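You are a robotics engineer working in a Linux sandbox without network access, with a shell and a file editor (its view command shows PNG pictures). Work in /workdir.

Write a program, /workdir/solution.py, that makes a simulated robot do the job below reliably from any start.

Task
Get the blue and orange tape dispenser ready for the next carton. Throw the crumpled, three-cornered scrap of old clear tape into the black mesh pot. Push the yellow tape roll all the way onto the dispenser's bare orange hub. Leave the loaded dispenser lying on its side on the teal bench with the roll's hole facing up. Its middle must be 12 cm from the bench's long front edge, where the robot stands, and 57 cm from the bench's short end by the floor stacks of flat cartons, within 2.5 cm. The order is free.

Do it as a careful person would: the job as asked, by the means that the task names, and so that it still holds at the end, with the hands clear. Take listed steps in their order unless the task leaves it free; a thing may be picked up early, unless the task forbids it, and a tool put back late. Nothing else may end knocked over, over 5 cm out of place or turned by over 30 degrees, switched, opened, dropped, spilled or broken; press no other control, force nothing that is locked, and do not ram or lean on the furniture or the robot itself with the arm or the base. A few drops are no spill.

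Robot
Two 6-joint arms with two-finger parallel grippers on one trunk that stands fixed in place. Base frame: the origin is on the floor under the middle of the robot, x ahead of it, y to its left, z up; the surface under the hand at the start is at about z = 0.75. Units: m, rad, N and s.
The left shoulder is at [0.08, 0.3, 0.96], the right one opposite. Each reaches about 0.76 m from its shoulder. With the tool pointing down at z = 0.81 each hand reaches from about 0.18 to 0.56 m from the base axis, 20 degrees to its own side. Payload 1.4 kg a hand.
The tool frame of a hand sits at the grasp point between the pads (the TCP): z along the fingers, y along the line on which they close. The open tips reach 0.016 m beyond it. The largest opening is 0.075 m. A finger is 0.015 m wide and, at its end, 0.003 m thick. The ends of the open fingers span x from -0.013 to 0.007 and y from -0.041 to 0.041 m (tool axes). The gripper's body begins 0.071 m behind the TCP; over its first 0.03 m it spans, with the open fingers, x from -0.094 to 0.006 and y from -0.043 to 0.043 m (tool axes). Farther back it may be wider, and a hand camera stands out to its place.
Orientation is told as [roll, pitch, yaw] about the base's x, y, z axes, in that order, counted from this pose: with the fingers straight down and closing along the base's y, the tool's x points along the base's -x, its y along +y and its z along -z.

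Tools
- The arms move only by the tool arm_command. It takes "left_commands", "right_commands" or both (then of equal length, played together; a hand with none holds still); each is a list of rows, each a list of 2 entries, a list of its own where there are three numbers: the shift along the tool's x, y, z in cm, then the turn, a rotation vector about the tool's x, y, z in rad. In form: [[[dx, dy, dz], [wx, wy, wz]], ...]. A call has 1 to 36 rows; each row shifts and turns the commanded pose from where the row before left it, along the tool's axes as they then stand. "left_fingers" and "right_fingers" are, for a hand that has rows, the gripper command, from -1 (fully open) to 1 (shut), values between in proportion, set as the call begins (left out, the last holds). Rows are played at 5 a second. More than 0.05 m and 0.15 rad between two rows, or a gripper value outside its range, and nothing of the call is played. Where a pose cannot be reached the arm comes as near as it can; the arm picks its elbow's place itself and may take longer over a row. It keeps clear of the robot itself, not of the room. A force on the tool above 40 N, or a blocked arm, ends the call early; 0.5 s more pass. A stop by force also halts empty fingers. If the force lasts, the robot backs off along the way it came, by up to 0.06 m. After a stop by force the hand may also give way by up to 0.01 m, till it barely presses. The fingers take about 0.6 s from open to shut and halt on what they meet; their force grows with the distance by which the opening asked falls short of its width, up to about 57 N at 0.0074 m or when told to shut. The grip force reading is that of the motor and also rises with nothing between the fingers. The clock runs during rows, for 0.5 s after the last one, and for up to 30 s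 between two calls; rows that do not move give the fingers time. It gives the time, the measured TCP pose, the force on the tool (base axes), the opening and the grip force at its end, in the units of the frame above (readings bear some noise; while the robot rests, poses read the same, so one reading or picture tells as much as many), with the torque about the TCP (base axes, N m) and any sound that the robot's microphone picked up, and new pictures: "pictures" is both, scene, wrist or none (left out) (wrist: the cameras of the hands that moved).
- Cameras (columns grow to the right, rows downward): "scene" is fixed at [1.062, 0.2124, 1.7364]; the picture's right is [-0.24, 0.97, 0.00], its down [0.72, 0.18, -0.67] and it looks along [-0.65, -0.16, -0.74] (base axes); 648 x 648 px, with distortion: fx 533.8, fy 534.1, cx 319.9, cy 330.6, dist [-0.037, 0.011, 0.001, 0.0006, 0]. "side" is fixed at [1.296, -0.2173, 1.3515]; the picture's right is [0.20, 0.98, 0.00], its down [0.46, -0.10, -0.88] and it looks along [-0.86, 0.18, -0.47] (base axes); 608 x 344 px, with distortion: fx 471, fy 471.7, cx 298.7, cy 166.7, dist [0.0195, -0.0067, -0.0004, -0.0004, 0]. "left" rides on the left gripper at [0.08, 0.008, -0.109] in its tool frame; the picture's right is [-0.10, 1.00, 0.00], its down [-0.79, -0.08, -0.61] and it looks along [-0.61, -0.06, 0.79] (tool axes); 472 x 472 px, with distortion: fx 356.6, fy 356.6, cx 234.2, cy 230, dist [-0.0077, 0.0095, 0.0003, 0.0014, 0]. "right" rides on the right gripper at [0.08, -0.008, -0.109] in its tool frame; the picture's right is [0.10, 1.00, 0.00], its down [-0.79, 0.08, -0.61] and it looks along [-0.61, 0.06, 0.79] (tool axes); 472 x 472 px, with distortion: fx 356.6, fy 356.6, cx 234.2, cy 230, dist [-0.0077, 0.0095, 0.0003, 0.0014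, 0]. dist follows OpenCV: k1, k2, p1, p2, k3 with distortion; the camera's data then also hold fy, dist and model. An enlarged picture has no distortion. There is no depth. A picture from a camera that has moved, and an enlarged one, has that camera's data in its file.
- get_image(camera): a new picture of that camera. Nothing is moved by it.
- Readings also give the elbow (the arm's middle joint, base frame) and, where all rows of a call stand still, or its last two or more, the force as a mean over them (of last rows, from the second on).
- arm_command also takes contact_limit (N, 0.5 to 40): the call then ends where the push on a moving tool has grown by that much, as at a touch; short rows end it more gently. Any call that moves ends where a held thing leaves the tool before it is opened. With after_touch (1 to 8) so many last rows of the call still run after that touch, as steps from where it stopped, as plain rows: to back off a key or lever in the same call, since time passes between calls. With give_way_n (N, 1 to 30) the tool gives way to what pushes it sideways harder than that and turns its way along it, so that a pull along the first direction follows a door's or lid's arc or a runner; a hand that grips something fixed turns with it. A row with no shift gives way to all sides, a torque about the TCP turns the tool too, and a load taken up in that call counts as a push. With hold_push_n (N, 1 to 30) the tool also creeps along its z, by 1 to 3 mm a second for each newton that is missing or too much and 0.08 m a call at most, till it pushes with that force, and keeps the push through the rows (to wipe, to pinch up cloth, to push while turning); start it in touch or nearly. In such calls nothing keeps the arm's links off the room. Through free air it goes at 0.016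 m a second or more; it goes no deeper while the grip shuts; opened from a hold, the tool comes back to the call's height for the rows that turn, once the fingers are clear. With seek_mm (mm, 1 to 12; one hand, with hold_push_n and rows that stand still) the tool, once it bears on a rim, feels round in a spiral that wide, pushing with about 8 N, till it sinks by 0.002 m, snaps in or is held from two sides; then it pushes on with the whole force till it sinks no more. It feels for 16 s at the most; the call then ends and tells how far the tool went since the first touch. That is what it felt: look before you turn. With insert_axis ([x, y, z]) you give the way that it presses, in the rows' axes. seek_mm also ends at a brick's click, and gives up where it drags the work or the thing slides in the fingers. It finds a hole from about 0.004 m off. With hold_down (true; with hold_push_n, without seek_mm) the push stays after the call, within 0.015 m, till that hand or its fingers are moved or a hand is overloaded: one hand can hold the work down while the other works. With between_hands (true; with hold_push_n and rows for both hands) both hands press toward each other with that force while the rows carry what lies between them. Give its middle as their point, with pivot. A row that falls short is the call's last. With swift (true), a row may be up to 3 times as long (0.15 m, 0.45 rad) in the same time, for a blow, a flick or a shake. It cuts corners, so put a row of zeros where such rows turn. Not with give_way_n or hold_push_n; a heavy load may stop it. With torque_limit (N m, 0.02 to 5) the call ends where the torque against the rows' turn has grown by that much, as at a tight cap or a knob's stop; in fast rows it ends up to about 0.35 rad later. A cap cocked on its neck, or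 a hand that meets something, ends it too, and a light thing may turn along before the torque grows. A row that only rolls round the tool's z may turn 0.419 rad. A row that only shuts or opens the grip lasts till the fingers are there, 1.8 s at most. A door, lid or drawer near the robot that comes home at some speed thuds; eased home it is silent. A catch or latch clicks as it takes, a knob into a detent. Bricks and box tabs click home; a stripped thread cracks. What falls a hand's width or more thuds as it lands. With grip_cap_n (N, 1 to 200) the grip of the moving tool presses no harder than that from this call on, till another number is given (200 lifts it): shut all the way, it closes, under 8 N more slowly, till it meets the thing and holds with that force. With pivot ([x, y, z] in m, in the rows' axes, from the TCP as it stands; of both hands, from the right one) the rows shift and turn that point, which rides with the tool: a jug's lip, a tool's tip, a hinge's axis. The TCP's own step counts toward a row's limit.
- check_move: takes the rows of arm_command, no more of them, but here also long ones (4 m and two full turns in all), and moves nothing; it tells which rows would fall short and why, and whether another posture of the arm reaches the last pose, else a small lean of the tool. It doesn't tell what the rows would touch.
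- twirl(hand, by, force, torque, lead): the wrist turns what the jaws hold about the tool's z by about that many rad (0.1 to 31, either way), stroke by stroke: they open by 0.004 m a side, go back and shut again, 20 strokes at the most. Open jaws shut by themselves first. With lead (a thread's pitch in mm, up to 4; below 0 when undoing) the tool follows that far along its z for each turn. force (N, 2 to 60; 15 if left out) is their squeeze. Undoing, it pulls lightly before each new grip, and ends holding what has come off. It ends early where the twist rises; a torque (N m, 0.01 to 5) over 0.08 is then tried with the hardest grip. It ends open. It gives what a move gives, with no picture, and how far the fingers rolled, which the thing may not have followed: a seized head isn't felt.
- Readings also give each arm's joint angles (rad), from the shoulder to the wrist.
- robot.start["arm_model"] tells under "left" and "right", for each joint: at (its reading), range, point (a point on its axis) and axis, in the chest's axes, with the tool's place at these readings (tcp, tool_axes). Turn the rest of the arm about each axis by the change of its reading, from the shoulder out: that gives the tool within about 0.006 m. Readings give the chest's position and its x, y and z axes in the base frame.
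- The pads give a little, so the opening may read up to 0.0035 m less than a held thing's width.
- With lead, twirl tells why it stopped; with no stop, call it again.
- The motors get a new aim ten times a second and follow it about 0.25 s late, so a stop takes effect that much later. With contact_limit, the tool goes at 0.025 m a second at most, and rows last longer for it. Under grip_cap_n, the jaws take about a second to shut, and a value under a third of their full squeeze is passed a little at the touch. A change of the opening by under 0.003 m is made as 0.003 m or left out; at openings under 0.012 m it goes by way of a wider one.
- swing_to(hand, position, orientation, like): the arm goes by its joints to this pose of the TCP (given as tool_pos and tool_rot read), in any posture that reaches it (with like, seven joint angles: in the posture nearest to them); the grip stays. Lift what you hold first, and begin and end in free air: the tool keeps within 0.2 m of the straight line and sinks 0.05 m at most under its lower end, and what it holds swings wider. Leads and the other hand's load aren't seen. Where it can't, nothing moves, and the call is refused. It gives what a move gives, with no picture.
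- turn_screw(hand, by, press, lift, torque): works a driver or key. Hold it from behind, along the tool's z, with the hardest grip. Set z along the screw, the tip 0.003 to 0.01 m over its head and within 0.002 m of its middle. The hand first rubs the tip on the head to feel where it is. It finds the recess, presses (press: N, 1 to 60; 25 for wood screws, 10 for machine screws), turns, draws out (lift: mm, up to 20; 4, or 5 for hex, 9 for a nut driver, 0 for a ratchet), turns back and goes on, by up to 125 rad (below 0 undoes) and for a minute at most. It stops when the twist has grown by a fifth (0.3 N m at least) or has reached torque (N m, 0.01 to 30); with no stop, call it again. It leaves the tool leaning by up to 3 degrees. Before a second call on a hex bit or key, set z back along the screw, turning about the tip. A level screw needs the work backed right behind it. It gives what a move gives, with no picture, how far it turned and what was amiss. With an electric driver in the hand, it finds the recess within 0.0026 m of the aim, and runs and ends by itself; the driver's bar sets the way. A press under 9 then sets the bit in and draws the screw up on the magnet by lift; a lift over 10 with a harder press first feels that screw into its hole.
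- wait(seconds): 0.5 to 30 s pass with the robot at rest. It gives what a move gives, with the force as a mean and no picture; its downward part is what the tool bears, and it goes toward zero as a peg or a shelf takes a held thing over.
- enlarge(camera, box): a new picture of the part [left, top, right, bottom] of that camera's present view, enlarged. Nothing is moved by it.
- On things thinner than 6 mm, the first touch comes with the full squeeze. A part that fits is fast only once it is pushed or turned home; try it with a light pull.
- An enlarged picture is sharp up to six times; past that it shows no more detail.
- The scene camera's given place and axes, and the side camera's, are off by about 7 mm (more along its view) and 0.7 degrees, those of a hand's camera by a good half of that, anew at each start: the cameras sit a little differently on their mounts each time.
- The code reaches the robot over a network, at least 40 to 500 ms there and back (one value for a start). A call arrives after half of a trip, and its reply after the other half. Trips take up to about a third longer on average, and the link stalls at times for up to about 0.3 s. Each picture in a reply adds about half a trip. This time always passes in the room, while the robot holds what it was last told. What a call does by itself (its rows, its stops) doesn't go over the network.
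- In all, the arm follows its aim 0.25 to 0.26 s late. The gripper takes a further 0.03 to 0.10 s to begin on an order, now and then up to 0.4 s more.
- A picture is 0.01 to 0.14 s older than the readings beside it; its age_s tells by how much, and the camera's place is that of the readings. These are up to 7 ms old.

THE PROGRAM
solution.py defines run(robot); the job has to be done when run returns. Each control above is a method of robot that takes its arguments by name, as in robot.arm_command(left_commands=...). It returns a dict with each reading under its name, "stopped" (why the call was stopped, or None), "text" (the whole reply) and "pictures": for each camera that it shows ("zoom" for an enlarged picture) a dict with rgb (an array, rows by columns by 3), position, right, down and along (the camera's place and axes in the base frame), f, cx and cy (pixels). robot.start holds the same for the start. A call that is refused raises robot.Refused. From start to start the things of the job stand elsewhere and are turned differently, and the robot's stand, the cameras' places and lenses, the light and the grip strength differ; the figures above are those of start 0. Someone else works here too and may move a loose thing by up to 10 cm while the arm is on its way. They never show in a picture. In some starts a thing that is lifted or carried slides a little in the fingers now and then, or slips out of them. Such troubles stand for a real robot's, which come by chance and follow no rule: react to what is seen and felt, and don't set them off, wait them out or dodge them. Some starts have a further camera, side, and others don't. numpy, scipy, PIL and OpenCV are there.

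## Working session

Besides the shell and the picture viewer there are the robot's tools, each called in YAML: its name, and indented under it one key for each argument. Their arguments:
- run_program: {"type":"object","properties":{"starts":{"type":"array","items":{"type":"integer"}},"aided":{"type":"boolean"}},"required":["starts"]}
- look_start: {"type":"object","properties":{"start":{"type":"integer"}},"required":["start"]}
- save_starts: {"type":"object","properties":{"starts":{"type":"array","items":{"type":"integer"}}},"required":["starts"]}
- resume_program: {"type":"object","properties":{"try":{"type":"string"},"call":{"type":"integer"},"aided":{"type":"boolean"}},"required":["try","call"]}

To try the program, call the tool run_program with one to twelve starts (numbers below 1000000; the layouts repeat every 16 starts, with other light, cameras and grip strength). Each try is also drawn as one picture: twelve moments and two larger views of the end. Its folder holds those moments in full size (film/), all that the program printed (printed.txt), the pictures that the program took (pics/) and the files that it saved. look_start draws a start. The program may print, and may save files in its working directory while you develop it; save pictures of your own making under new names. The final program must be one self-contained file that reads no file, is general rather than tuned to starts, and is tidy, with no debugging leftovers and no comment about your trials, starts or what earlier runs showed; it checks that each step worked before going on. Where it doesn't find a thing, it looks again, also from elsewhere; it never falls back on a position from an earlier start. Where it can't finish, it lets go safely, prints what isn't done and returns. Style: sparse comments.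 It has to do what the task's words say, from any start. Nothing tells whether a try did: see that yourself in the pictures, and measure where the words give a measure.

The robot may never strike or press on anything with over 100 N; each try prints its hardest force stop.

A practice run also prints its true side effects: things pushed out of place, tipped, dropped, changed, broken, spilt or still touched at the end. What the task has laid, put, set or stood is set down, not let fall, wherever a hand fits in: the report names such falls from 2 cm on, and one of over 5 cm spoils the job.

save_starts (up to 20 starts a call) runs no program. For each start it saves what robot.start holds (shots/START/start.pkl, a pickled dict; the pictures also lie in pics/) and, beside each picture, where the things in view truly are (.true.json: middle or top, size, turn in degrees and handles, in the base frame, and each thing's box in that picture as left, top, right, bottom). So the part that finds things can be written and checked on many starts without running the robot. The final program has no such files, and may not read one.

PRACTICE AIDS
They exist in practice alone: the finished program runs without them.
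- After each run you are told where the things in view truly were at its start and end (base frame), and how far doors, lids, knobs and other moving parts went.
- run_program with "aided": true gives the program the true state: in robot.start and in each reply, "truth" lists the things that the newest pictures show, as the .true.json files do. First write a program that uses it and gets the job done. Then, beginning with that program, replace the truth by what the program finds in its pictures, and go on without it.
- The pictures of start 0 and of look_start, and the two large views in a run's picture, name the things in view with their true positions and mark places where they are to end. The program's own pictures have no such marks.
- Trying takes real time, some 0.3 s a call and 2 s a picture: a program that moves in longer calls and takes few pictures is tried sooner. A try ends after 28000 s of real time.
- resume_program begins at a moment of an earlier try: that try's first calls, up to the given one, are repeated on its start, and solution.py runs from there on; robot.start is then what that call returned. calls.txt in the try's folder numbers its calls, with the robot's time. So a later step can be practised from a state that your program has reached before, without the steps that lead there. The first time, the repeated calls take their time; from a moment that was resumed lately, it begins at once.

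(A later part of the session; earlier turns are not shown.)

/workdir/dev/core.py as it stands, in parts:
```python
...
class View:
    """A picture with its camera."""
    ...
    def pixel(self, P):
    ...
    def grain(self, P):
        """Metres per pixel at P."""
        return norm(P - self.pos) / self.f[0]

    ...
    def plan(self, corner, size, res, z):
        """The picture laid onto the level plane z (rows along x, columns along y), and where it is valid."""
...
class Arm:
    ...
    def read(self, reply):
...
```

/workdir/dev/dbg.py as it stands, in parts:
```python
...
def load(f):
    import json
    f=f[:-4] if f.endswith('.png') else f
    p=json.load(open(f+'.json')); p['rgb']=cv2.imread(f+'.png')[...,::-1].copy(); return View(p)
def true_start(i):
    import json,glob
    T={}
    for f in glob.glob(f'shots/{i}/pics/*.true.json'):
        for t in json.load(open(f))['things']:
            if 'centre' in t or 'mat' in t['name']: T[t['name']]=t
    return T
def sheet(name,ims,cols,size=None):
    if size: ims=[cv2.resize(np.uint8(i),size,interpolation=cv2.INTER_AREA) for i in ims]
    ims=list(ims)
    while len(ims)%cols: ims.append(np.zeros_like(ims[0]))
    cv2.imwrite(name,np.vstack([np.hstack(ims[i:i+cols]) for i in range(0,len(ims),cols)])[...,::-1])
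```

```bash
cd /workdir && cat dev/dbg.py && cat dev/e3.py && cat a5.py && cat mm.py && cat tab.py
```

```text
def truth(r=None):
    T={}
    for x in ([r] if r else LOG):
        for t in x.get('truth') or []:
            if 'centre' in t or 'mat' in t['name']: T[t['name']]=t
    return T
def zoom(robot,cam,pt,half=.09):
    v=View(robot.start['pictures'][cam]); u,w=v.pixel(np.array(pt)); h=half/v.grain(np.array(pt))
    u=np.clip(u,h,v.w-h); w=np.clip(w,h,v.h-h)
    r=robot.enlarge(camera=cam,box=[int(u-h),int(w-h),int(u+h),int(w+h)]); LOG.append(r); return r
def dump(): pickle.dump(LOG,open('log.pkl','wb'))
def draw(v,rings,s=2):
    im=cv2.resize(v.rgb,None,fx=s,fy=s,interpolation=cv2.INTER_CUBIC)
    for model,g in rings:
        for r,h,*_ in model:
            for p in v.pixel(circle(g.c,g.n,r,h,np.arange(90)*2*np.pi/90)): cv2.circle(im,tuple(np.clip((p+.5)*s-.5,-9999,9999).round().astype(int).tolist()),1,(255,255,255),-1)
        for e in getattr(g,'edges',[]):
            for p,w in zip(e[3],e[5]):
                if w>.3: cv2.circle(im,tuple(((p+.5)*s-.5).round().astype(int).tolist()),1,(255,0,255),-1)
    return im
def load(f):
    import json
    f=f[:-4] if f.endswith('.png') else f
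    p=json.load(open(f+'.json')); p['rgb']=cv2.imread(f+'.png')[...,::-1].copy(); return View(p)
def true_start(i):
    import json,glob
    T={}
    for f in glob.glob(f'shots/{i}/pics/*.true.json'):
        for t in json.load(open(f))['things']:
            if 'centre' in t or 'mat' in t['name']: T[t['name']]=t
    return T
def sheet(name,ims,cols,size=None):
    if size: ims=[cv2.resize(np.uint8(i),size,interpolation=cv2.INTER_AREA) for i in ims]
    ims=list(ims)
    while len(ims)%cols: ims.append(np.zeros_like(ims[0]))
    cv2.imwrite(name,np.vstack([np.hstack(ims[i:i+cols]) for i in range(0,len(ims),cols)])[...,::-1])
def see(L,model,c,level=True,half=.16):
    v=L.view(); sc,g=ring_places(v,model,c[2],c,half); g=Ring(v,model,g)
    raw=L.level.T@g.n
    if level: L.true_up(v,g)
    print('see',round(sc),g.c,'rawtilt',np.degrees(raw[:2]),round(g.seen,2),round(g.share,2)); return g
def pinch(L,model,c,rm,R,op,depth):
    for h in (.06,.028):
        L.move((c+rm*R[:,1]+h*UP,R),opening=op,pictures='wrist'); c=see(L,model,c).c
    L.move((c+rm*R[:,1]+(TIP-depth)*UP,R),speed=.05)
    L.grip(0,pictures='wrist')
    return see(L,model,c,False).c
def st(n): t=truth()[n]; return (n,t['centre'],t.get('yaw'),t.get('tilt'),t.get('foot_top_z'))
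def scrap(robot):
    A=Arm(robot,'right'); T=truth(); s=T['crumpled tape scrap']; pot=np.array(T['pen pot']['centre']); pot[2]=.848
    yaw=np.radians(s['yaw']+90); c=np.array(s['centre'])+.008*heading(yaw); c[2]=.75
    if abs(wrap(yaw-.6))>1.7: yaw+=np.pi
    R=tool_axes(yaw,0)
    A.move((A.p+.06*UP,A.R),(c+.17*UP,R),(c+.1*UP,R),pictures='both')
    print(st('crumpled tape scrap')); s=truth()['crumpled tape scrap']; c=np.array(s['centre'])+.008*heading(np.radians(s['yaw']+90)); c[2]=.75
    A.move((c+.05*UP,R),opening=.06,pictures='wrist')
    A.move((c+.022*UP,R),speed=.05,pictures='wrist'); zoom(robot,'side',c)
    A.move((c+.010*UP,R),speed=.03,pictures='wrist'); zoom(robot,'side',c)
    A.grip(0,rows=8,pictures='wrist',grip_cap_n=15); zoom(robot,'side',c); print(st('crumpled tape scrap'))
    A.move((c+.06*UP,R),speed=.08,pictures='both'); zoom(robot,'side',c); print(st('crumpled tape scrap'))
    R2=tool_axes(0.1,1.0)
    A.move((c+.18*UP,R),(pot+[-.06,0,.07],tool_axes(.1,.2)),pictures='both'); see_=A.view()
    A.move((pot+.06*UP+.01*heading(.1),R2),pictures='both'); zoom(robot,'side',pot,.13); print(st('crumpled tape scrap'))
    A.move((pot+.01*UP+.01*heading(.1),R2),speed=.05,pictures='both'); zoom(robot,'side',pot,.13); print(st('crumpled tape scrap'))
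    A.grip(.05,pictures='both'); zoom(robot,'side',pot,.13); print(st('crumpled tape scrap'),A.reply['text'][-200:])
    A.move((pot+.06*UP,R2),(pot+[-.02,0,.07],tool_axes(0,.1)),pictures='both'); zoom(robot,'scene',pot-.04*UP)
    A.move(([.3,-.4,.92],tool_axes(0,0)))
def run(robot):
    LOG.append(robot.start)
    scrap(robot)
    T=truth(); L=Arm(robot,'left')
    roll=np.r_[T['new tape roll']['centre'][:2],.798]; hub=np.r_[T['tape hub']['centre'][:2],.794]
    goal=np.array(T['teal bench mat']['top'])+[-.06-.011,-.07+.025,.044]
    for lean in (0,.15,.3,.45,.6):
        R=tool_axes(0,lean)
        if L.solve(hub+[0,.034,.07],R,margin=.15) is not None: break
    print('lean',lean)
    L.move((L.p+[0,0,.02],L.R),(hub+[-.02,.06,.08],R),pictures='wrist')
    c=pinch(L,HUB,see(L,HUB,hub).c,.034,R,.03,.02)
    L.load=(1.5,L.R.T@(c+[.01,-.02,0]-L.p))
    L.move((L.p+.012*UP,R),speed=.04,pictures='wrist'); g=see(L,HUB,c+.012*UP,False)
    d=(goal-c)*[1,1,0]
    L.move((L.p+d,R),speed=.06,pictures='wrist'); g=see(L,HUB,goal+.012*UP,False); print(st('tape dispenser'))
    L.load=(0,np.zeros(3))
    L.move((L.p-(g.c[2]-c[2]+.001)*UP,R),speed=.03,pictures='wrist'); see(L,HUB,goal,False)
    L.grip(.03)
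    L.move((L.p+.05*UP,R),speed=.08,pictures='wrist'); hub=see(L,HUB,goal).c; print(st('tape dispenser'),st('tape hub'))
    R=tool_axes(0,0)
    L.move((roll+[0,.044,.07],R),pictures='wrist')
    c=pinch(L,ROLL,see(L,ROLL,roll).c,.0435,R,.04,.018)
    L.load=(1.3,L.R.T@(c-L.p))
    L.move((L.p+.068*UP,R),speed=.08,pictures='wrist'); g=see(L,ROLL,c+.068*UP,False)
    rc=L.R.T@(g.c-L.p); rn=L.R.T@g.n
    def pose(bottom,n):
        Rn=swing(R@rn,n)@R
        return bottom+ROLL_HEIGHT*n-Rn@rc,Rn
    def report():
        nonlocal rc,rn
        v=L.view(); g=Ring(v,ROLL,L.p+L.R@rc,L.R@rn); rc=L.R.T@(g.c-L.p); rn=L.R.T@g.n
        print('roll bottom',1000*(g.c-ROLL_HEIGHT*g.n-hub),np.degrees(g.n[:2]),round(g.seen,2),st('new tape roll'),st('tape hub')[1])
    out=heading(1.3); tl=lambda a: unit(UP+np.tan(np.radians(a))*out)
    L.move(pose(hub+.022*UP,UP),speed=.1,pictures='wrist'); report()
    L.move(pose(hub+.012*UP+.006*out,tl(10)),speed=.05,pictures='wrist'); report()
    L.move(pose(hub+.001*UP+.006*out,tl(10)),speed=.03,pictures='wrist'); report(); zoom(robot,'side',hub+.02*UP)
    L.move(pose(hub+.001*UP-.006*out,tl(10)),speed=.02,pictures='wrist'); report(); zoom(robot,'side',hub+.02*UP)
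    L.move(pose(hub-.005*UP-.005*out,tl(3)),speed=.02,pictures='wrist'); report(); zoom(robot,'side',hub+.02*UP)
    L.move(pose(hub-.015*UP-.001*out,tl(0)),speed=.03,pictures='wrist'); report()
    L.load=(0,np.zeros(3))
    L.move(pose(hub-.035*UP,tl(0)),speed=.03,pictures='wrist'); report()
    L.push(-8*UP,pictures='wrist'); report()
    L.push(0*UP,pictures='wrist'); report()
    L.grip(.03,pictures='wrist'); report(); print(L.reply['text'][-200:])
    L.move((L.p+.04*UP,R),speed=.08,pictures='wrist'); g=see(L,ROLL,hub+.01*UP)
    L.move((g.c+.03*UP+.044*R[:,1],R),opening=0); L.move((g.c+.016*UP+.044*R[:,1],R),speed=.03)
    for f in (10,20,28,0): L.push(-f*UP,pictures='wrist'); print(st('new tape roll'),L.reply['text'][-100:])
    L.move((L.p+.05*UP,R),speed=.08,pictures='both'); zoom(robot,'side',hub); zoom(robot,'scene',hub)
    dump()
exec(open('dev/base.py').read()); exec(open('dev/vis.py').read())
def tips(v,green,nom):
    out=[]
    for u,w in nom.round().astype(int):
        g=cv2.GaussianBlur(green[w-40:w+50,u-40:u+40].astype(np.float32),(0,0),.8)
        m=g<(np.percentile(g,5)+np.percentile(g[:25],50))/2
        lab,_=ndi.label(m); ids=[i for i in np.unique(lab[-1]) if i]
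        if not ids: return None
        m=lab==max(ids,key=lambda i:(lab==i).sum()); top=np.argmax(m.any(1))
        if top==0 or m[top+6].sum()>16 or m[min(89,top+15)].sum()>26: return None
        out.append([u-40+np.nonzero(m[top:top+3])[1].mean(),w-40+top])
    return np.array(out)
for side in('left','right'):
    U=[]
    for i in range(96):
        s=pickle.load(open(f'shots/{i}/start.pkl','rb')); v=View(s['pictures'][side])
        p=np.array(s[side+'_tool_pos']); R=rpy2R(s[side+'_tool_rot'])
        nom=v.px(p+np.array([[0.003,-.039,.016],[0.003,.039,.016]])@R.T)
        t=tips(v,v.rgb[...,1],nom)
        if t is None: continue
        cam=R.T@(v.pos-p); d=v.rays(t)@R
        U.append(np.r_[(cam+d*((.016-cam[2])/d[:,2])[:,None])[:,:2].ravel(),cam,s[side+'_opening'],v.f[0]/1000])
    U=np.array(U)*1000; print(side,len(U),np.median(U,0),U.mean(0),U.std(0)); print('span',np.percentile(U[:,3]-U[:,1],[0,5,50,95,100]),np.percentile(U[:,2]-U[:,0],[0,5,50,95,100]))
import sys,cv2,numpy as np
# mm.py out cols size files...
out,cols,sz=sys.argv[1],int(sys.argv[2]),int(sys.argv[3]); ims=[]
for f in sys.argv[4:]:
    im=cv2.imread(f); s=sz/max(im.shape[:2]); im=cv2.resize(im,None,fx=s,fy=s,interpolation=cv2.INTER_AREA if s<1 else cv2.INTER_CUBIC)
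    c=np.zeros((sz,sz,3),np.uint8); c[:im.shape[0],:im.shape[1]]=im[:sz,:sz]
    p=f.split('/'); lab=(p[1] if p[0]=='runs' else '')+' '+p[-1][:-4]
    cv2.putText(c,lab,(4,14),0,0.45,(0,255,255),1); ims.append(c)
while len(ims)%cols: ims.append(np.zeros_like(ims[0]))
cv2.imwrite(out,np.vstack([np.hstack(ims[i:i+cols]) for i in range(0,len(ims),cols)]))
import json,glob,sys
for i in map(int,sys.argv[1:]):
    T={}
    for f in sorted(glob.glob(f'shots/{i}/pics/*.true.json')):
        for t in json.load(open(f))['things']:
            T[(t['name'],'top' in t, tuple(t.get('centre',t.get('top'))))]=t
    print('--',i)
    for k,t in sorted(T.items()):
        if 'sleeve' in k[0] or (k[0]=='pen pot' and k[1]): continue
        print('  ',k[0],k[2],t.get('size',''),t.get('yaw',''),t.get('tilt',''),t.get('pivot',''))
```

View /workdir/start0/pics/000_scene.png

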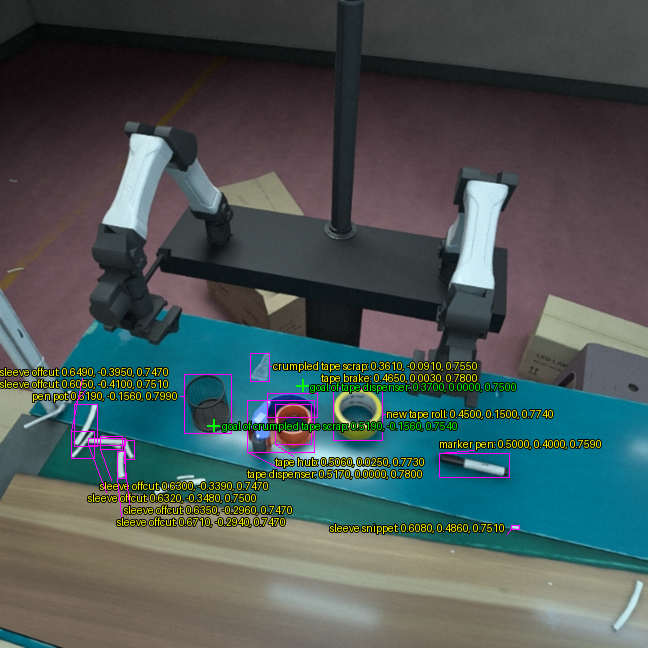

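```bash
cd /workdir && cat start0/pics/000_scene.json && echo && cat shots/0/pics/000_scene.true.json | head -c 4000; echo; ls shots/0 shots/0/pics; cat runs/009_start2/printed.txt | head -120; nproc; python -c "import cv2,scipy,numpy;print(cv2.__version__,scipy.__version__,numpy.__version__)"
```

```text
{"position": [1.062, 0.2124, 1.7364], "right": [-0.2391, 0.971, 0.0], "down": [0.7197, 0.1772, -0.6713], "along": [-0.6519, -0.1605, -0.7411], "f": 533.8, "cx": 319.9, "cy": 330.6, "fy": 534.1, "dist": [-0.037, 0.011, 0.001, 0.0006, 0], "model": "radial", "age_s": 0.078}
{"time_s": 0.0, "things": [{"name": "crumpled tape scrap", "centre": [0.361, -0.091, 0.755], "size": [0.039, 0.082, 0.011], "yaw": -90.0, "tilt": 0, "foot_top_z": [0.75, 0.761], "box": [250, 353, 269, 381]}, {"name": "pen pot", "top": [0.519, -0.156, 0.754], "size": [0.055, 0.055], "yaw": -122.0}, {"name": "tape hub", "centre": [0.506, 0.025, 0.773], "moves": "turns", "axis": [0.0, 0.0, 1.0], "pivot": [0.506, 0.025, 0.78], "now": -0.1, "shut_open": [0.0, 360.0], "box": [275, 404, 311, 444]}, {"name": "tape dispenser", "centre": [0.517, 0.0, 0.78], "size": [0.14, 0.09, 0.059], "yaw": 118.0, "tilt": 0, "foot_top_z": [0.75, 0.809], "box": [247, 400, 314, 452]}, {"name": "teal bench mat", "top": [0.43, 0.07, 0.75], "size": [1.04, 0.34], "yaw": -90.0}, {"name": "marker pen", "centre": [0.5, 0.4, 0.759], "size": [0.135, 0.02, 0.018], "yaw": -90.0, "tilt": 0, "foot_top_z": [0.75, 0.768], "box": [439, 453, 509, 477]}, {"name": "new tape roll", "centre": [0.45, 0.15, 0.774], "size": [0.099, 0.099, 0.048], "yaw": -90.0, "tilt": 0, "foot_top_z": [0.75, 0.798], "box": [333, 388, 382, 440]}, {"name": "pen pot", "centre": [0.519, -0.156, 0.799], "size": [0.08, 0.08, 0.098], "yaw": -122.0, "tilt": 0, "foot_top_z": [0.75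, 0.848], "box": [184, 374, 231, 433]}, {"name": "sleeve offcut", "centre": [0.605, -0.41, 0.751], "size": [0.023, 0.096, 0.012], "yaw": -90.0, "tilt": 0, "foot_top_z": [0.745, 0.757], "box": [74, 404, 97, 446]}, {"name": "sleeve offcut", "centre": [0.63, -0.339, 0.747], "size": [0.052, 0.022, 0.005], "yaw": -90.0, "tilt": 0, "foot_top_z": [0.744, 0.749], "box": [100, 436, 122, 449]}, {"name": "sleeve offcut", "centre": [0.632, -0.348, 0.75], "size": [0.079, 0.023, 0.01], "yaw": -89.0, "tilt": 10, "foot_top_z": [0.743, 0.758], "box": [88, 438, 125, 445]}, {"name": "sleeve offcut", "centre": [0.635, -0.296, 0.747], "size": [0.039, 0.039, 0.005], "yaw": -90.0, "tilt": 0, "foot_top_z": [0.744, 0.749], "box": [124, 440, 134, 459]}, {"name": "sleeve offcut", "centre": [0.649, -0.395, 0.747], "size": [0.019, 0.063, 0.005], "yaw": -90.0, "tilt": 0, "foot_top_z": [0.744, 0.749], "box": [71, 431, 94, 458]}, {"name": "sleeve offcut", "centre": [0.671, -0.294, 0.747], "size": [0.038, 0.057, 0.005], "yaw": -90.0, "tilt": 0, "foot_top_z": [0.744, 0.749], "box": [117, 451, 125, 478]}, {"name": "sleeve snippet", "centre": [0.608, 0.486, 0.751], "size": [0.014, 0.007, 0.002], "yaw": -90.0, "tilt": 0, "foot_top_z": [0.75, 0.752], "box": [511, 525, 519, 529]}, {"name": "tape brake", "centre": [0.465, 0.003, 0.78], "moves": "turns", "axis": [0.0, 0.0, -1.0], "pivot": [0.49, -0.032, 0.78], "now": -0.0, "shut_open": [0.0, 7.0], "box": [267, 393, 317, 417]}]}
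shots/0:
pics
start.pkl

shots/0/pics:
000_left.json
000_left.png
000_left.true.json
000_right.json
000_right.png
000_right.true.json
000_scene.json
000_scene.png
000_scene.true.json
000_side.json
000_side.png
000_side.true.json
   move right 5.2 [ 0.3245 -0.0246  0.8502] miss [-1.1  1.5  0.2] [-0.2 -0.2  0.3] dq [-7. -1.  3. -1. -5. -2.] lag [-4. 10. 10. -7. -1. -6.] f [3.2 2.2 0.8] op 0.075 
('crumpled tape scrap', [0.327, -0.034, 0.755], 10.0, 0, [0.75, 0.761])
   move right 6.5 [ 0.3241 -0.0254  0.7997] miss [-1.5  0.7 -0.3] [0.2 0.  0.1] dq [-3.  3. -6.  5.  2. -2.] lag [-6. 14.  1. -1. -2. -6.] f [2.1 3.3 0.8] op 0.06 
   move right 7.9 [ 0.3247 -0.0289  0.7693] miss [-0.9 -2.8 -2.7] [-0.3  0.1 -0. ] dq [  2.  -1. -11.   8.  -2.   1.] lag [-4. 12. -4.  3.  2. -4.] f [-3.  -2.2  3.6] op 0.06 
   move right 9.3 [ 0.3241 -0.0272  0.7689] miss [-1.5 -1.1  8.9] [-0.4  0.1 -0.2] dq [ -2.  19.   6. -32.  -3.  -6.] lag [  1.  31.  -1. -37.  -7.  -2.] f [-4.5 -4.7  6.2] op 0.0598 
   grip right 14.9 0 -> 0.023 10.5 [ 0.3271 -0.0242  0.7688] [-1.1 -1.6  5.3] None
('crumpled tape scrap', [0.335, -0.032, 0.755], 7.0, 0, [0.75, 0.761])
   move right 16.5 [ 0.3268 -0.0278  0.808 ] miss [ 1.2 -1.7 -2. ] [-0.4 -0.2 -0. ] dq [ 2. -4. -3.  5. -7.  2.] lag [ -1. -15. -10.  10. -11.  -2.] f [ 0.5  0.8 -2. ] op 0.0228 
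('crumpled tape scrap', [0.333, -0.033, 0.794], 7.0, 0, [0.788, 0.799])
   move right 21.3 [ 0.4673 -0.2319  0.9179] miss [ 1.3  0.1 -0.1] [-0.1 -0.1 -0.1] dq [-1. -5.  7. -1. -2. -1.] lag [-4.  6. -0. -7.  2.  3.] f [-3.2  0.   0.1] op 0.0228 
   move right 23.6 [ 0.5369 -0.2323  0.908 ] miss [ 0.9 -1.3  0. ] [-0.1 -0.1 -0.1] dq [ 3. -2.  1.  3. -1.  1.] lag [-0.  9.  8. -3.  3. -3.] f [0.7 0.4 2. ] op 0.0228 
('crumpled tape scrap', [0.545, -0.232, 0.896], -86.0, 58, [0.857, 0.934])
   move right 25.8 [ 0.5354 -0.231   0.8568] miss [-0.6  0.  -1.2] [0.1 0.1 0.2] dq [ 1. -2. -2.  2.  4.  1.] lag [ 4.  9.  5. -4.  1.  5.] f [-1.2  0.5  3. ] op 0.0228 
('crumpled tape scrap', [0.544, -0.231, 0.845], -86.0, 58, [0.806, 0.883])
   grip right 27.6 0.05 -> 0.0498 0.1 [ 0.5352 -0.2302  0.857 ] [ 1.4 -0.3  1. ] None
('crumpled tape scrap', [0.529, -0.235, 0.772], -56.0, 148, [0.744, 0.8]) ow: [0.1831, -0.2799, 1.2031]
right joints allow a turn about the tool's z of: [2.094, -2.094]
chest position: [-0.0002, 0.0001, 0.9598]
chest axes: [[1.0, 0.0, 0.0], [0.0, 1.0, 0.0], [0.0, 0.0, 1.0]]
   move right 30.8 [ 0.5059 -0.2324  0.9179] miss [-0.1 -0.4 -0.1] [-0.2 -0.1  0.1] dq [-1.  2. -3.  2. -4.  1.] lag [ -4.  13. -10.   8.  -8.   5.] f [-12.4  -1.3  -3.8] op 0.0498 
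   move right 33.4 [ 0.3015 -0.4011  0.9189] miss [ 1.5 -1.1 -1.1] [-0.5  0.  -0.1] dq [-3. -5.  1.  7. -9. -5.] lag [ -6. -16.   8.   7.  -5.  -9.] f [ 5.  -1.2  0.3] op 0.0498 
lean 0.45
   move left 36.0 [0.4932 0.0465 0.876 ] miss [ 0.2 -1.5  2. ] [-0.4 -0.  -0.1] dq [-0.  1.  7. -4.  5. -2.] lag [  3.  12.  -0. -10.   9.   2.] f [-1.8  1.8  0. ] op 0.075 
see 141 [ 0.5133 -0.0152  0.7917] rawtilt [0.2587 1.1852] 0.96 0.91
   move left 37.4 [0.5141 0.0195 0.8545] miss [0.8 0.7 2.8] [-0.1 -0.2 -0.2] dq [ 2.  6. -0. -1.  1.  5.] lag [ 5. 17. -7.  5. -3.  9.] f [-8.7  6.4 -1.7] op 0.0303 
see 137 [ 0.5135 -0.0155  0.7915] rawtilt [0.2764 1.2581] 0.93 0.93
   move left 38.8 [0.5139 0.0184 0.8212] miss [ 0.4 -0.1  1.7] [-0.1 -0.2 -0.3] dq [ 1.  5. -3.  3.  2.  5.] lag [ 4. 16.  4. -2. -2.  9.] f [-4.   2.2  2.9] op 0.0303 
see 124 [ 0.5133 -0.0154  0.7916] rawtilt [0.2571 1.3204] 0.94 0.83
   move left 40.5 [0.5127 0.0192 0.7874] miss [-0.6  0.6 -0.2] [0.2 0.1 0.1] dq [-0. -1.  2. -5. -2. -0.] lag [  3.  15.   9. -11.   2.   8.] f [ 0.  -0.9  2.5] op 0.0303 
   grip left 42.1 0 -> 0.006 52.2 [0.5128 0.0195 0.7855] [1.  0.2 1.8] None
see 62 [ 0.5194 -0.0138  0.793 ] rawtilt [-0.4174  2.8752] 0.75 0.64
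   move left 43.5 [0.5106 0.0226 0.792 ] miss [-2.2  3.1 -5.5] [0.7 0.8 0.2] dq [  2. -11.   2. -10.  -3.  -1.] lag [ -1. -33. -11. -14. -10.  -1.] f [ 0.3  0.  -4.2] op 0.006 
see 67 [ 0.5175 -0.0109  0.7993] rawtilt [0.5902 2.5164] 0.75 0.64
   move left 47.2 [0.3492 0.0634 0.7917] miss [-1.   2.  -0.3] [-0.1  0.1 -0. ] dq [  4.   6. -10.   5.   4.   3.] lag [  7. -13.  -9. -15.   7.  10.] f [ 3.3 -3.  -3.1] op 0.006 
see 57 [0.3557 0.0301 0.7997] rawtilt [-0.1117  3.4499] 0.78 0.66
('tape dispenser', [0.368, 0.011, 0.788], 119.0, 2, [0.756, 0.821])
   move left 48.6 [0.3461 0.0658 0.7843] miss [-3.1  2.4  0.2] [ 0.4  0.3 -0.1] dq [-2.  7. -8. -8. -2.  1.] lag [  4.  18.  -1. -19.   5.   9.] f [ 0.3 -0.6  3. ] op 0.006 
see 66 [0.3529 0.0326 0.7922] rawtilt [0.16   2.8836] 0.78 0.65
   grip left 50.3 0.03 -> 0.0299 0.1 [0.3475 0.0646 0.7847] [-0.8  0.4  3. ] None
   move left 51.9 [0.3475 0.0654 0.8336] miss [ 0.   0.8 -1.1] [ 0.1 -0.1 -0.1] dq [ 1. -0. -5.  6. -1.  3.] lag [  2. -11. -12.  12.  -4.  -1.] f [ 0.8  0.2 -2.6] op 0.0299 
see 128 [0.3551 0.0324 0.7918] rawtilt [0.8242 1.2462] 0.95 0.84
('tape dispenser', [0.367, 0.013, 0.78], 119.0, 0, [0.75, 0.809]) ('tape hub', [0.356, 0.037, 0.773], None, None, None)
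   move left 53.9 [0.4494 0.1948 0.8686] miss [-0.6  0.8  0.6] [0.2 0.1 0.2] dq [ 1.  1. -0. -3. -3. -3.] lag [-2. 12. -7.  2. -7. -7.] f [-8.9  1.3  0.3] op 0.0299 
see 136 [0.4491 0.1489 0.794 ] rawtilt [0.0268 2.5161] 0.93 0.95
   move left 55.3 [0.4476 0.193  0.8503] miss [-1.5  0.6 -3.7] [0.1 0.4 0. ] dq [ 0. -4. -9.  6. -0.  1.] lag [ -3. -15.  -2.   1.  -4.  -3.] f [ 5.3 -2.  -1.6] op 0.0399 
see 131 [0.4503 0.1497 0.7947] rawtilt [-0.4034  2.6349] 0.91 0.94
   move left 56.3 [0.4511 0.1932 0.826 ] miss [0.8 0.  3.3] [-0.1 -0.7 -0. ] dq [-0. 14. -8.  7. -2. -1.] lag [-3. 25. -1.  1. -6. -5.] f [ 0.  -0.9  2.6] op 0.0399 
see 131 [0.4505 0.1498 0.7939] rawtilt [-0.4662  2.6021] 0.87 0.89
   move left 58.0 [0.4484 0.194  0.7881] miss [-2.1  0.7 -3.8] [0.  0.3 0. ] dq [  1.  -4. -10.   8.   1.   0.] lag [-2. 18. -3.  2. -5. -4.] f [-0.1  0.   2.2] op 0.0399 
   grip left 59.6 0 -> 0.0141 52.0 [0.4488 0.1929 0.7883] [ 0.6 -0.7  4.1] None
see 106 [0.4601 0.1505 0.7946] rawtilt [-0.3694  3.2492] 0.62 0.71
   move left 61.6 [0.4476 0.1923 0.8545] miss [-1.2 -0.6 -1.8] [-0.2  0.4 -0.3] dq [-1. -3. -3.  1.  5.  5.] lag [  2. -21. -13.   8.   2.   4.] f [ 1.6 -0.3 -2.9] op 0.0122 
see 87 [0.4534 0.1493 0.8522] rawtilt [7.6022 6.2089] 0.66 0.67
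   move left 64.2 [0.3481 0.0753 0.865 ] miss [-0.6  0.2 -1. ] [-0.1  0.3 -0.1] dq [ 1. -2. -2.  1.  4.  4.] lag [  4. -19.   1.  -8.   3.   8.] f [ 4.5 -3.5 -1.7] op 0.0121 
roll bottom [-1.1879  0.3802 20.6193] [ 0.5341 -0.3016] 0.65 ('new tape roll', [0.357, 0.037, 0.839], -86.0, 1, [0.814, 0.863]) [0.356, 0.037, 0.773]
   move left 65.9 [0.3518 0.0899 0.8473] miss [-0.3  0.8 -1.2] [0.3 0.1 0.2] dq [ 0. -3. -1. -1. -3. -2.] lag [ -3. -20.   2. -11. -16.  -5.] f [ 3.2 -4.6 -0.5] op 0.0121 
roll bottom [ 1.2818  7.1287 11.0404] [2.8636 9.1735] 0.68 ('new tape roll', [0.359, 0.047, 0.828], -85.0, 9, [0.794, 0.861]) [0.356, 0.037, 0.773]
   move left 67.2 [0.3518 0.0902 0.8371] miss [-0.3  1.3  0.2] [-0.1 -0.2 -0.2] dq [ 2.  6. -7.  5.  1.  6.] lag [  0.  11.  -4.  -6. -15.   1.] f [-0.6  0.5  0.2] op 0.0121 
roll bottom [1.1576 6.6602 0.929 ] [2.5309 9.7223] 0.68 ('new tape roll', [0.359, 0.047, 0.818], -85.0, 10, [0.784, 0.852]) [0.356, 0.037, 0.773]
   move left 69.1 [0.3479 0.0798 0.8353] miss [-1.1  2.2 -2. ] [ 0.5  0.2 -0. ] dq [ 1. -3. -4. -1. -4.  2.] lag [  4.   8. -15.  -0.  -9.   8.] f [-0.1  1.9 -0.9] op 0.0121 
roll bottom [-2.6003 -2.9868 -1.3294] [2.6564 8.9308] 0.67 ('new tape roll', [0.356, 0.039, 0.816], -85.0, 9, [0.782, 0.849]) [0.355, 0.036, 0.773]
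   move left 71.4 [0.3471 0.0744 0.836 ] miss [-0.9  1.4 -0.5] [0.2 0.3 0. ] dq [ 2. -1. -1. -5.  1.  2.] lag [  6.   6. -16.  -3.  -1.   9.] f [-3.1  3.5 -0.3] op 0.0121 
roll bottom [-2.1205 -3.4962 -6.2152] [1.0252 2.745 ] 0.67 ('new tape roll', [0.356, 0.035, 0.812], -85.0, 3, [0.786, 0.839]) [0.355, 0.035, 0.773]
   move left 72.9 [0.3477 0.0737 0.8304] miss [-0.5 -0.8  1.2] [-0.1  0.1 -0. ] dq [-1.  2.  2. -4.  3. -1.] lag [  5.   8. -13.  -2.   3.   8.] f [-1.6  2.3  0.2] op 0.0121 
roll bottom [ -0.6059  -1.9216 -13.7762] [0.1436 0.0498] 0.66 ('new tape roll', [0.357, 0.035, 0.805], -86.0, 1, [0.78, 0.83]) [0.356, 0.035, 0.773]
   move left 74.6 [0.3471 0.0767 0.8092] miss [-1.1  1.1  0. ] [0.1 0.3 0. ] dq [ 1.  1. -2. -4.  1.  1.] lag [-2. 12.  5. -9.  5. -3.] f [-0.4 -0.5  2. ] op 0.0121 
roll bottom [ -1.7099   1.3813 -34.5539] [ 0.3007 -0.1666] 0.68 ('new tape roll', [0.355, 0.037, 0.785], -86.0, 1, [0.76, 0.809]) [0.356, 0.036, 0.773]
   push left 76.5 [0.3468 0.0765 0.8089] lag [-1. 34. 20. -5.  8.  0.] f [ 0.8 -1.1  6.7] 
roll bottom [ -2.5016   1.1406 -35.4763] [ 0.3124 -0.1987] 0.67 ('new tape roll', [0.355, 0.037, 0.784], -86.0, 1, [0.76, 0.809]) [0.356, 0.036, 0.773]
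   push left 78.5 [0.3473 0.0764 0.8095] lag [ 1.  2. -0.  1.  2. -0.] f [-0.2  0.5 -1.1] 
roll bottom [ -1.6441   1.3295 -34.1736] [ 0.2985 -0.0895] 0.67 ('new tape roll', [0.355, 0.037, 0.784], -86.0, 1, [0.76, 0.809]) [0.356, 0.036, 0.773]
   grip left 80.2 0.03 -> 0.0301 0.0 [0.3445 0.0797 0.811 ] [1.1 0.5 1.9] None
roll bottom [ -2.7494  -3.5599 -37.9174] [0.7552 0.1853] 0.6 ('new tape roll', [0.356, 0.033, 0.781], -82.0, 0, [0.756, 0.806]) [0.356, 0.033, 0.773]
elbow: [0.1151, -0.319, 1.221]
left joints allow a turn about the tool's z of: [2.793, -1.396]
chest position: [-0.0002, 0.0001, 0.9598]
chest axes: [[1.0, 0.0, 0.0], [0.0, 1.0, 0.0], [0.0, 0.0, 1.0]]
   move left 81.7 [0.3437 0.0813 0.8495] miss [-0.8  1.6 -1.5] [ 0.3 -0.  -0.1] dq [-0.  1. -8.  4. -5.  3.] lag [ -3.  -3. -15.  10.  -9.  -1.] f [-2.6  1.  -1.9] op 0.0301 
see 126 [0.3536 0.0294 0.8023] rawtilt [0.4593 2.8202] 0.86 0.67
   move left 83.2 [0.3544 0.0746 0.8326] miss [0.8 1.2 0.3] [-0.1 -0.6  0.1] dq [  2.   9. -12.  12.  -4.   0.] lag [ -1.  20. -19.   7.  -8.  -4.] f [-4.4  1.9  0.3] op 0.0 
   move left 84.6 [0.3519 0.0742 0.8208] miss [-1.7  0.8  2.5] [ 0.1  0.1 -0.3] dq [-2.  8. -4. -7. -1.  3.] lag [  1.  29.   3. -13.  -9.  -1.] f [ 1.4 -0.6  4. ] op 0.0 
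   push left 86.4 [0.3523 0.0768 0.8176] lag [  2.  41.  16. -23.  22.   2.] f [0.  0.7 8.4] 
('new tape roll', [0.356, 0.034, 0.781], -81.0, 3, [0.754, 0.808]) on: [-0.0003, 0.0001, 0.9598]
chest axes: [[1.0, 0.0, 0.0001], [0.0, 1.0, 0.0], [-0.0001, 0.0, 1.0]]
   push left 88.2 [0.3525 0.0775 0.8158] lag [  0.  85.  44. -60.  56.  -5.] f [ 0.5 -0.2 18.6] 
('new tape roll', [0.356, 0.034, 0.781], -81.0, 4, [0.753, 0.808]) [-0.0004, 0.0, 0.9598]
chest axes: [[1.0, 0.0, 0.0002], [0.0, 1.0, 0.0001], [-0.0002, -0.0001, 1.0]]
   push left 90.1 [0.352  0.0786 0.8142] lag [  0. 119.  63. -90.  79.  -3.] f [-1.2  0.7 27.2] 
('new tape roll', [0.356, 0.034, 0.781], -81.0, 4, [0.753, 0.808]) [-0.0005, 0.0, 0.9598]
chest axes: [[1.0, 0.0, 0.0003], [0.0, 1.0, 0.0001], [-0.0003, -0.0001, 1.0]]
   push left 92.0 [0.353  0.0774 0.8191] lag [ 2.  9.  6. -9.  7. -0.] f [-0.1 -0.5  0.9] 
('new tape roll', [0.356, 0.034, 0.781], -81.0, 3, [0.754, 0.808]) on: [-0.0002, 0.0001, 0.9598]
chest axes: [[1.0, 0.0, 0.0001], [0.0, 1.0, 0.0], [-0.0001, 0.0, 1.0]]
   move left 93.6 [0.3527 0.0778 0.8675] miss [-0.3  0.4 -1.6] [-0.1  0.1  0. ] dq [ 2. -1. -6.  6.  3.  1.] lag [ -1. -12. -13.  11.  -1.  -3.] f [-3.1  1.5 -2.5] op 0.0 
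2
4.12.0 1.16.1 2.3.5
```

```bash
cd /workdir && ls runs/009_start2/pics | grep png | head -80 | tr '\n' ' '; cat > t1.py <<'E'
exec(open('dev/core.py').read()); exec(open('dev/dbg.py').read())
ims=[]
for i in (0,1,2,3,5,7,9,11,41,44,50,60):
    s=pickle.load(open(f'shots/{i}/start.pkl','rb')); T=true_start(i)
    for cam in ('scene','side'):
        v=View(s['pictures'][cam]); 
        if 'pen pot' not in T: ims.append(np.zeros((240,240,3),np.uint8)); continue
        c=np.array(T['pen pot']['centre']); u,w=v.pixel(c); h=.09/v.grain(c)
        ims.append(cv2.resize(cv2.getRectSubPix(v.rgb,(int(2*h),int(2*h)),(float(u),float(w))),(240,240),interpolation=cv2.INTER_CUBIC))
sheet('v/a.png',ims,6)
E
python t1.py
```

```text
000_left.png 000_right.png 000_scene.png 000_side.png 001_right.png 001_scene.png 002_right.png 003_right.png 004_zoom.png 005_right.png 006_zoom.png 007_right.png 009_zoom.png 010_right.png 010_scene.png 011_zoom.png 012_right.png 012_scene.png 013_right.png 013_scene.png 014_zoom.png 015_right.png 015_scene.png 016_zoom.png 017_right.png 017_scene.png 018_zoom.png 019_right.png 019_scene.png 020_zoom.png 022_left.png 024_left.png 025_left.png 027_left.png 029_left.png 030_left.png 032_left.png 034_left.png 035_left.png 037_left.png 038_left.png 040_left.png 042_left.png 043_left.png 044_left.png 046_left.png 047_zoom.png 048_left.png 049_zoom.png 050_left.png 052_zoom.png 053_left.png 054_left.png 055_left.png 057_left.png 058_left.png 059_left.png 063_left.png 064_left.png 066_left.png 067_left.png 068_left.png 068_scene.png 069_zoom.png 070_zoom.png 
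```

View /workdir/v/a.png

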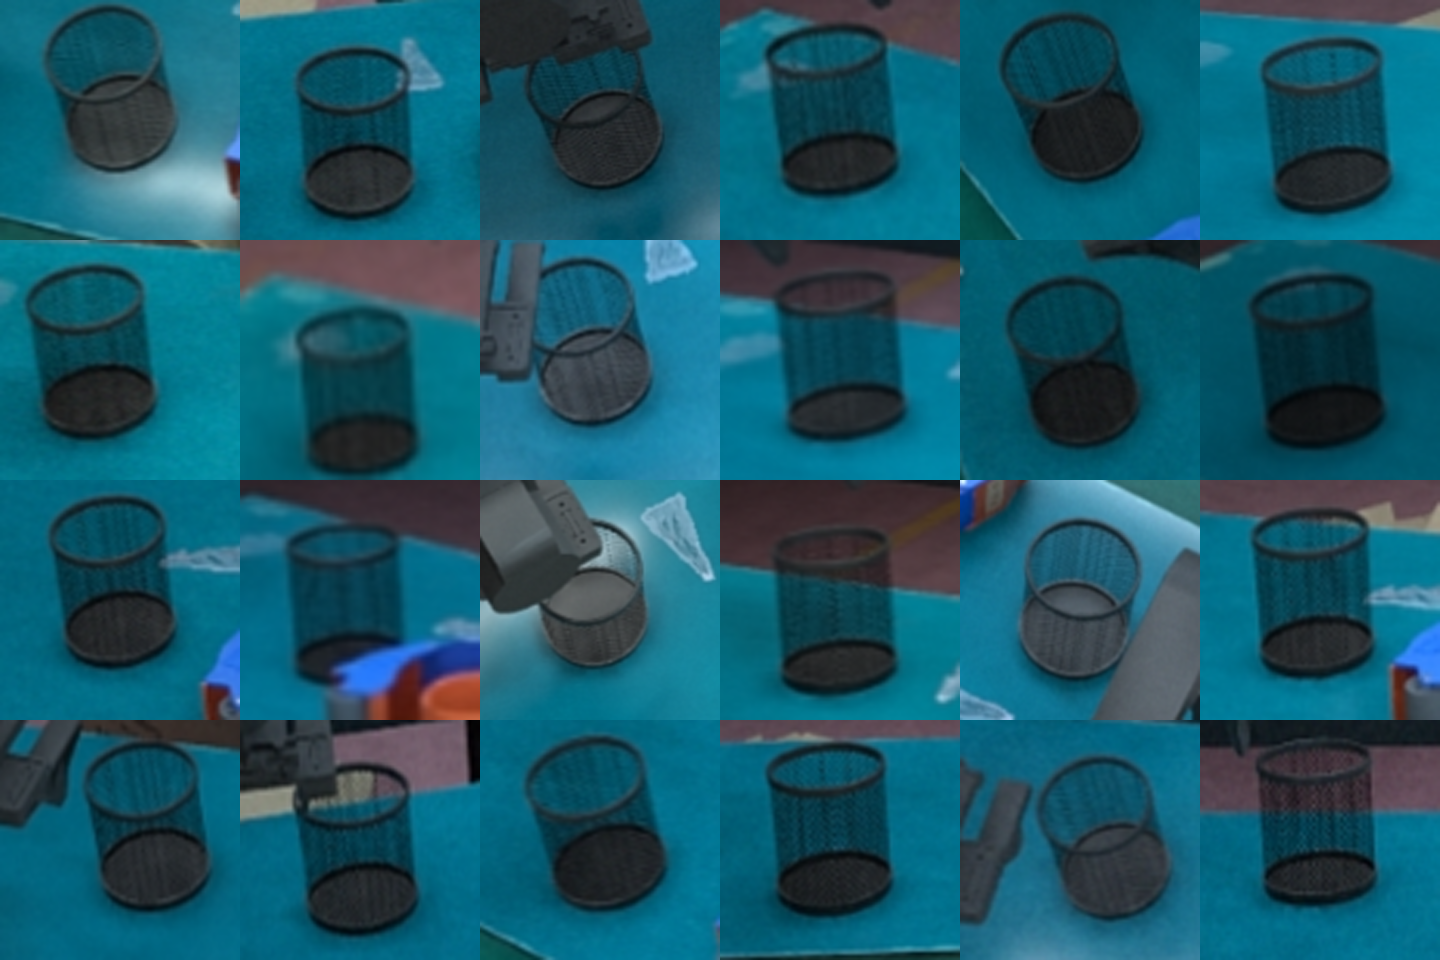

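```bash
cd /workdir && P=runs/009_start2/pics; python mm.py v/a.png 4 400 $P/001_right.png $P/002_right.png $P/003_right.png $P/005_right.png $P/007_right.png $P/010_right.png $P/012_right.png $P/013_right.png $P/015_right.png $P/017_right.png $P/019_right.png $P/020_zoom.png
```

```text
(no output)
```

View /workdir/v/a.png

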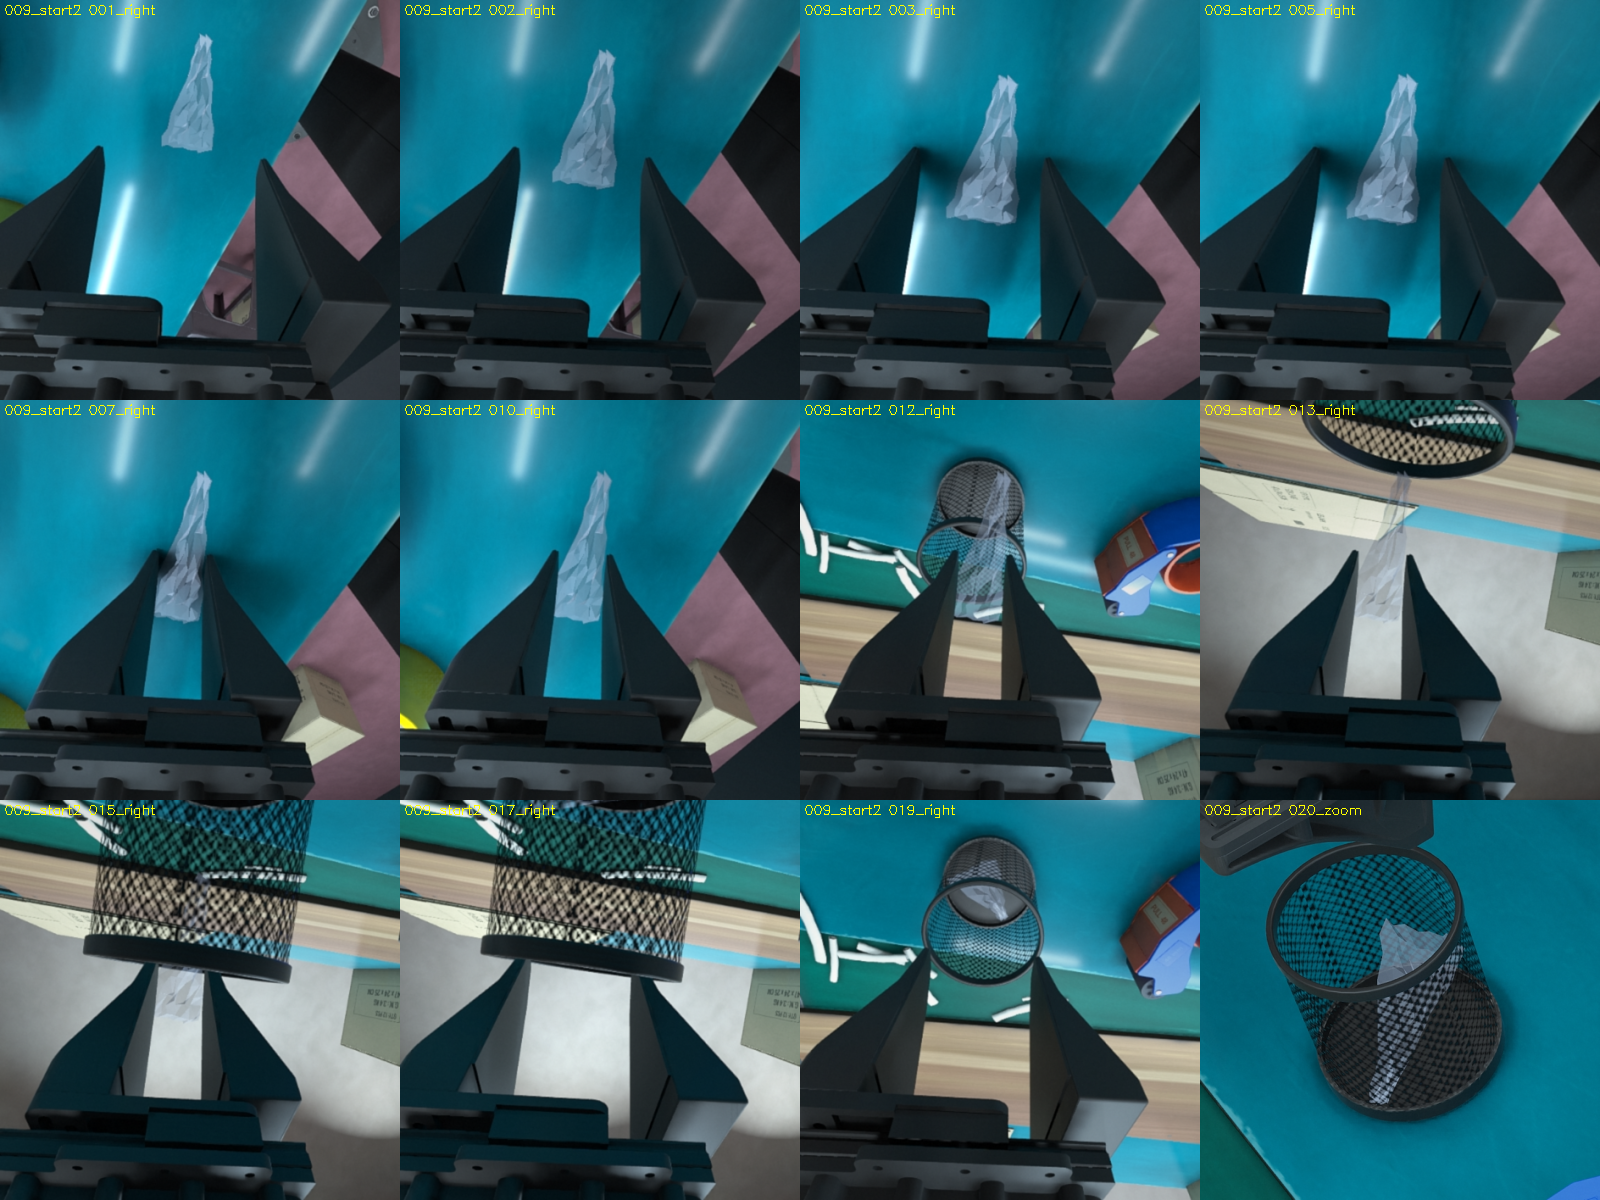

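```bash
cd /workdir && cat > t1.py <<'E'
exec(open('dev/core.py').read()); exec(open('dev/dbg.py').read())
ims=[]
for i in (0,5,9,41,44,13,70,83):
    s=pickle.load(open(f'shots/{i}/start.pkl','rb')); T=true_start(i)
    for cam in ('scene','side'):
        v=View(s['pictures'][cam]); im,ok=v.plan((0.1,-0.8),(.6,1.2),.003,.75); ims.append(np.uint8(im*ok[...,None]))
sheet('v/a.png',ims,4)
P=[]
for i in range(96):
    s=pickle.load(open(f'shots/{i}/start.pkl','rb')); P.append(np.r_[s['pictures']['scene']['position'],s['pictures']['side']['position']])
P=np.array(P); print(np.percentile(P,[0,5,25,50,75,95,100],axis=0))
E
python t1.py
```

```text
[[-0.0704 -0.7384  1.461   0.8538 -0.6927  1.122 ]
 [ 0.7405 -0.4718  1.4746  0.9912 -0.5893  1.1667]
 [ 0.9951 -0.1067  1.5754  1.2113 -0.174   1.263 ]
 [ 1.0875  0.1787  1.6951  1.3072  0.2388  1.3404]
 [ 1.2026  0.3524  1.7816  1.4379  0.5401  1.3773]
 [ 1.4314  0.5972  2.0446  1.8712  0.8887  1.5366]
 [ 1.6402  1.0589  2.2818  2.0035  1.0803  1.6964]]
```

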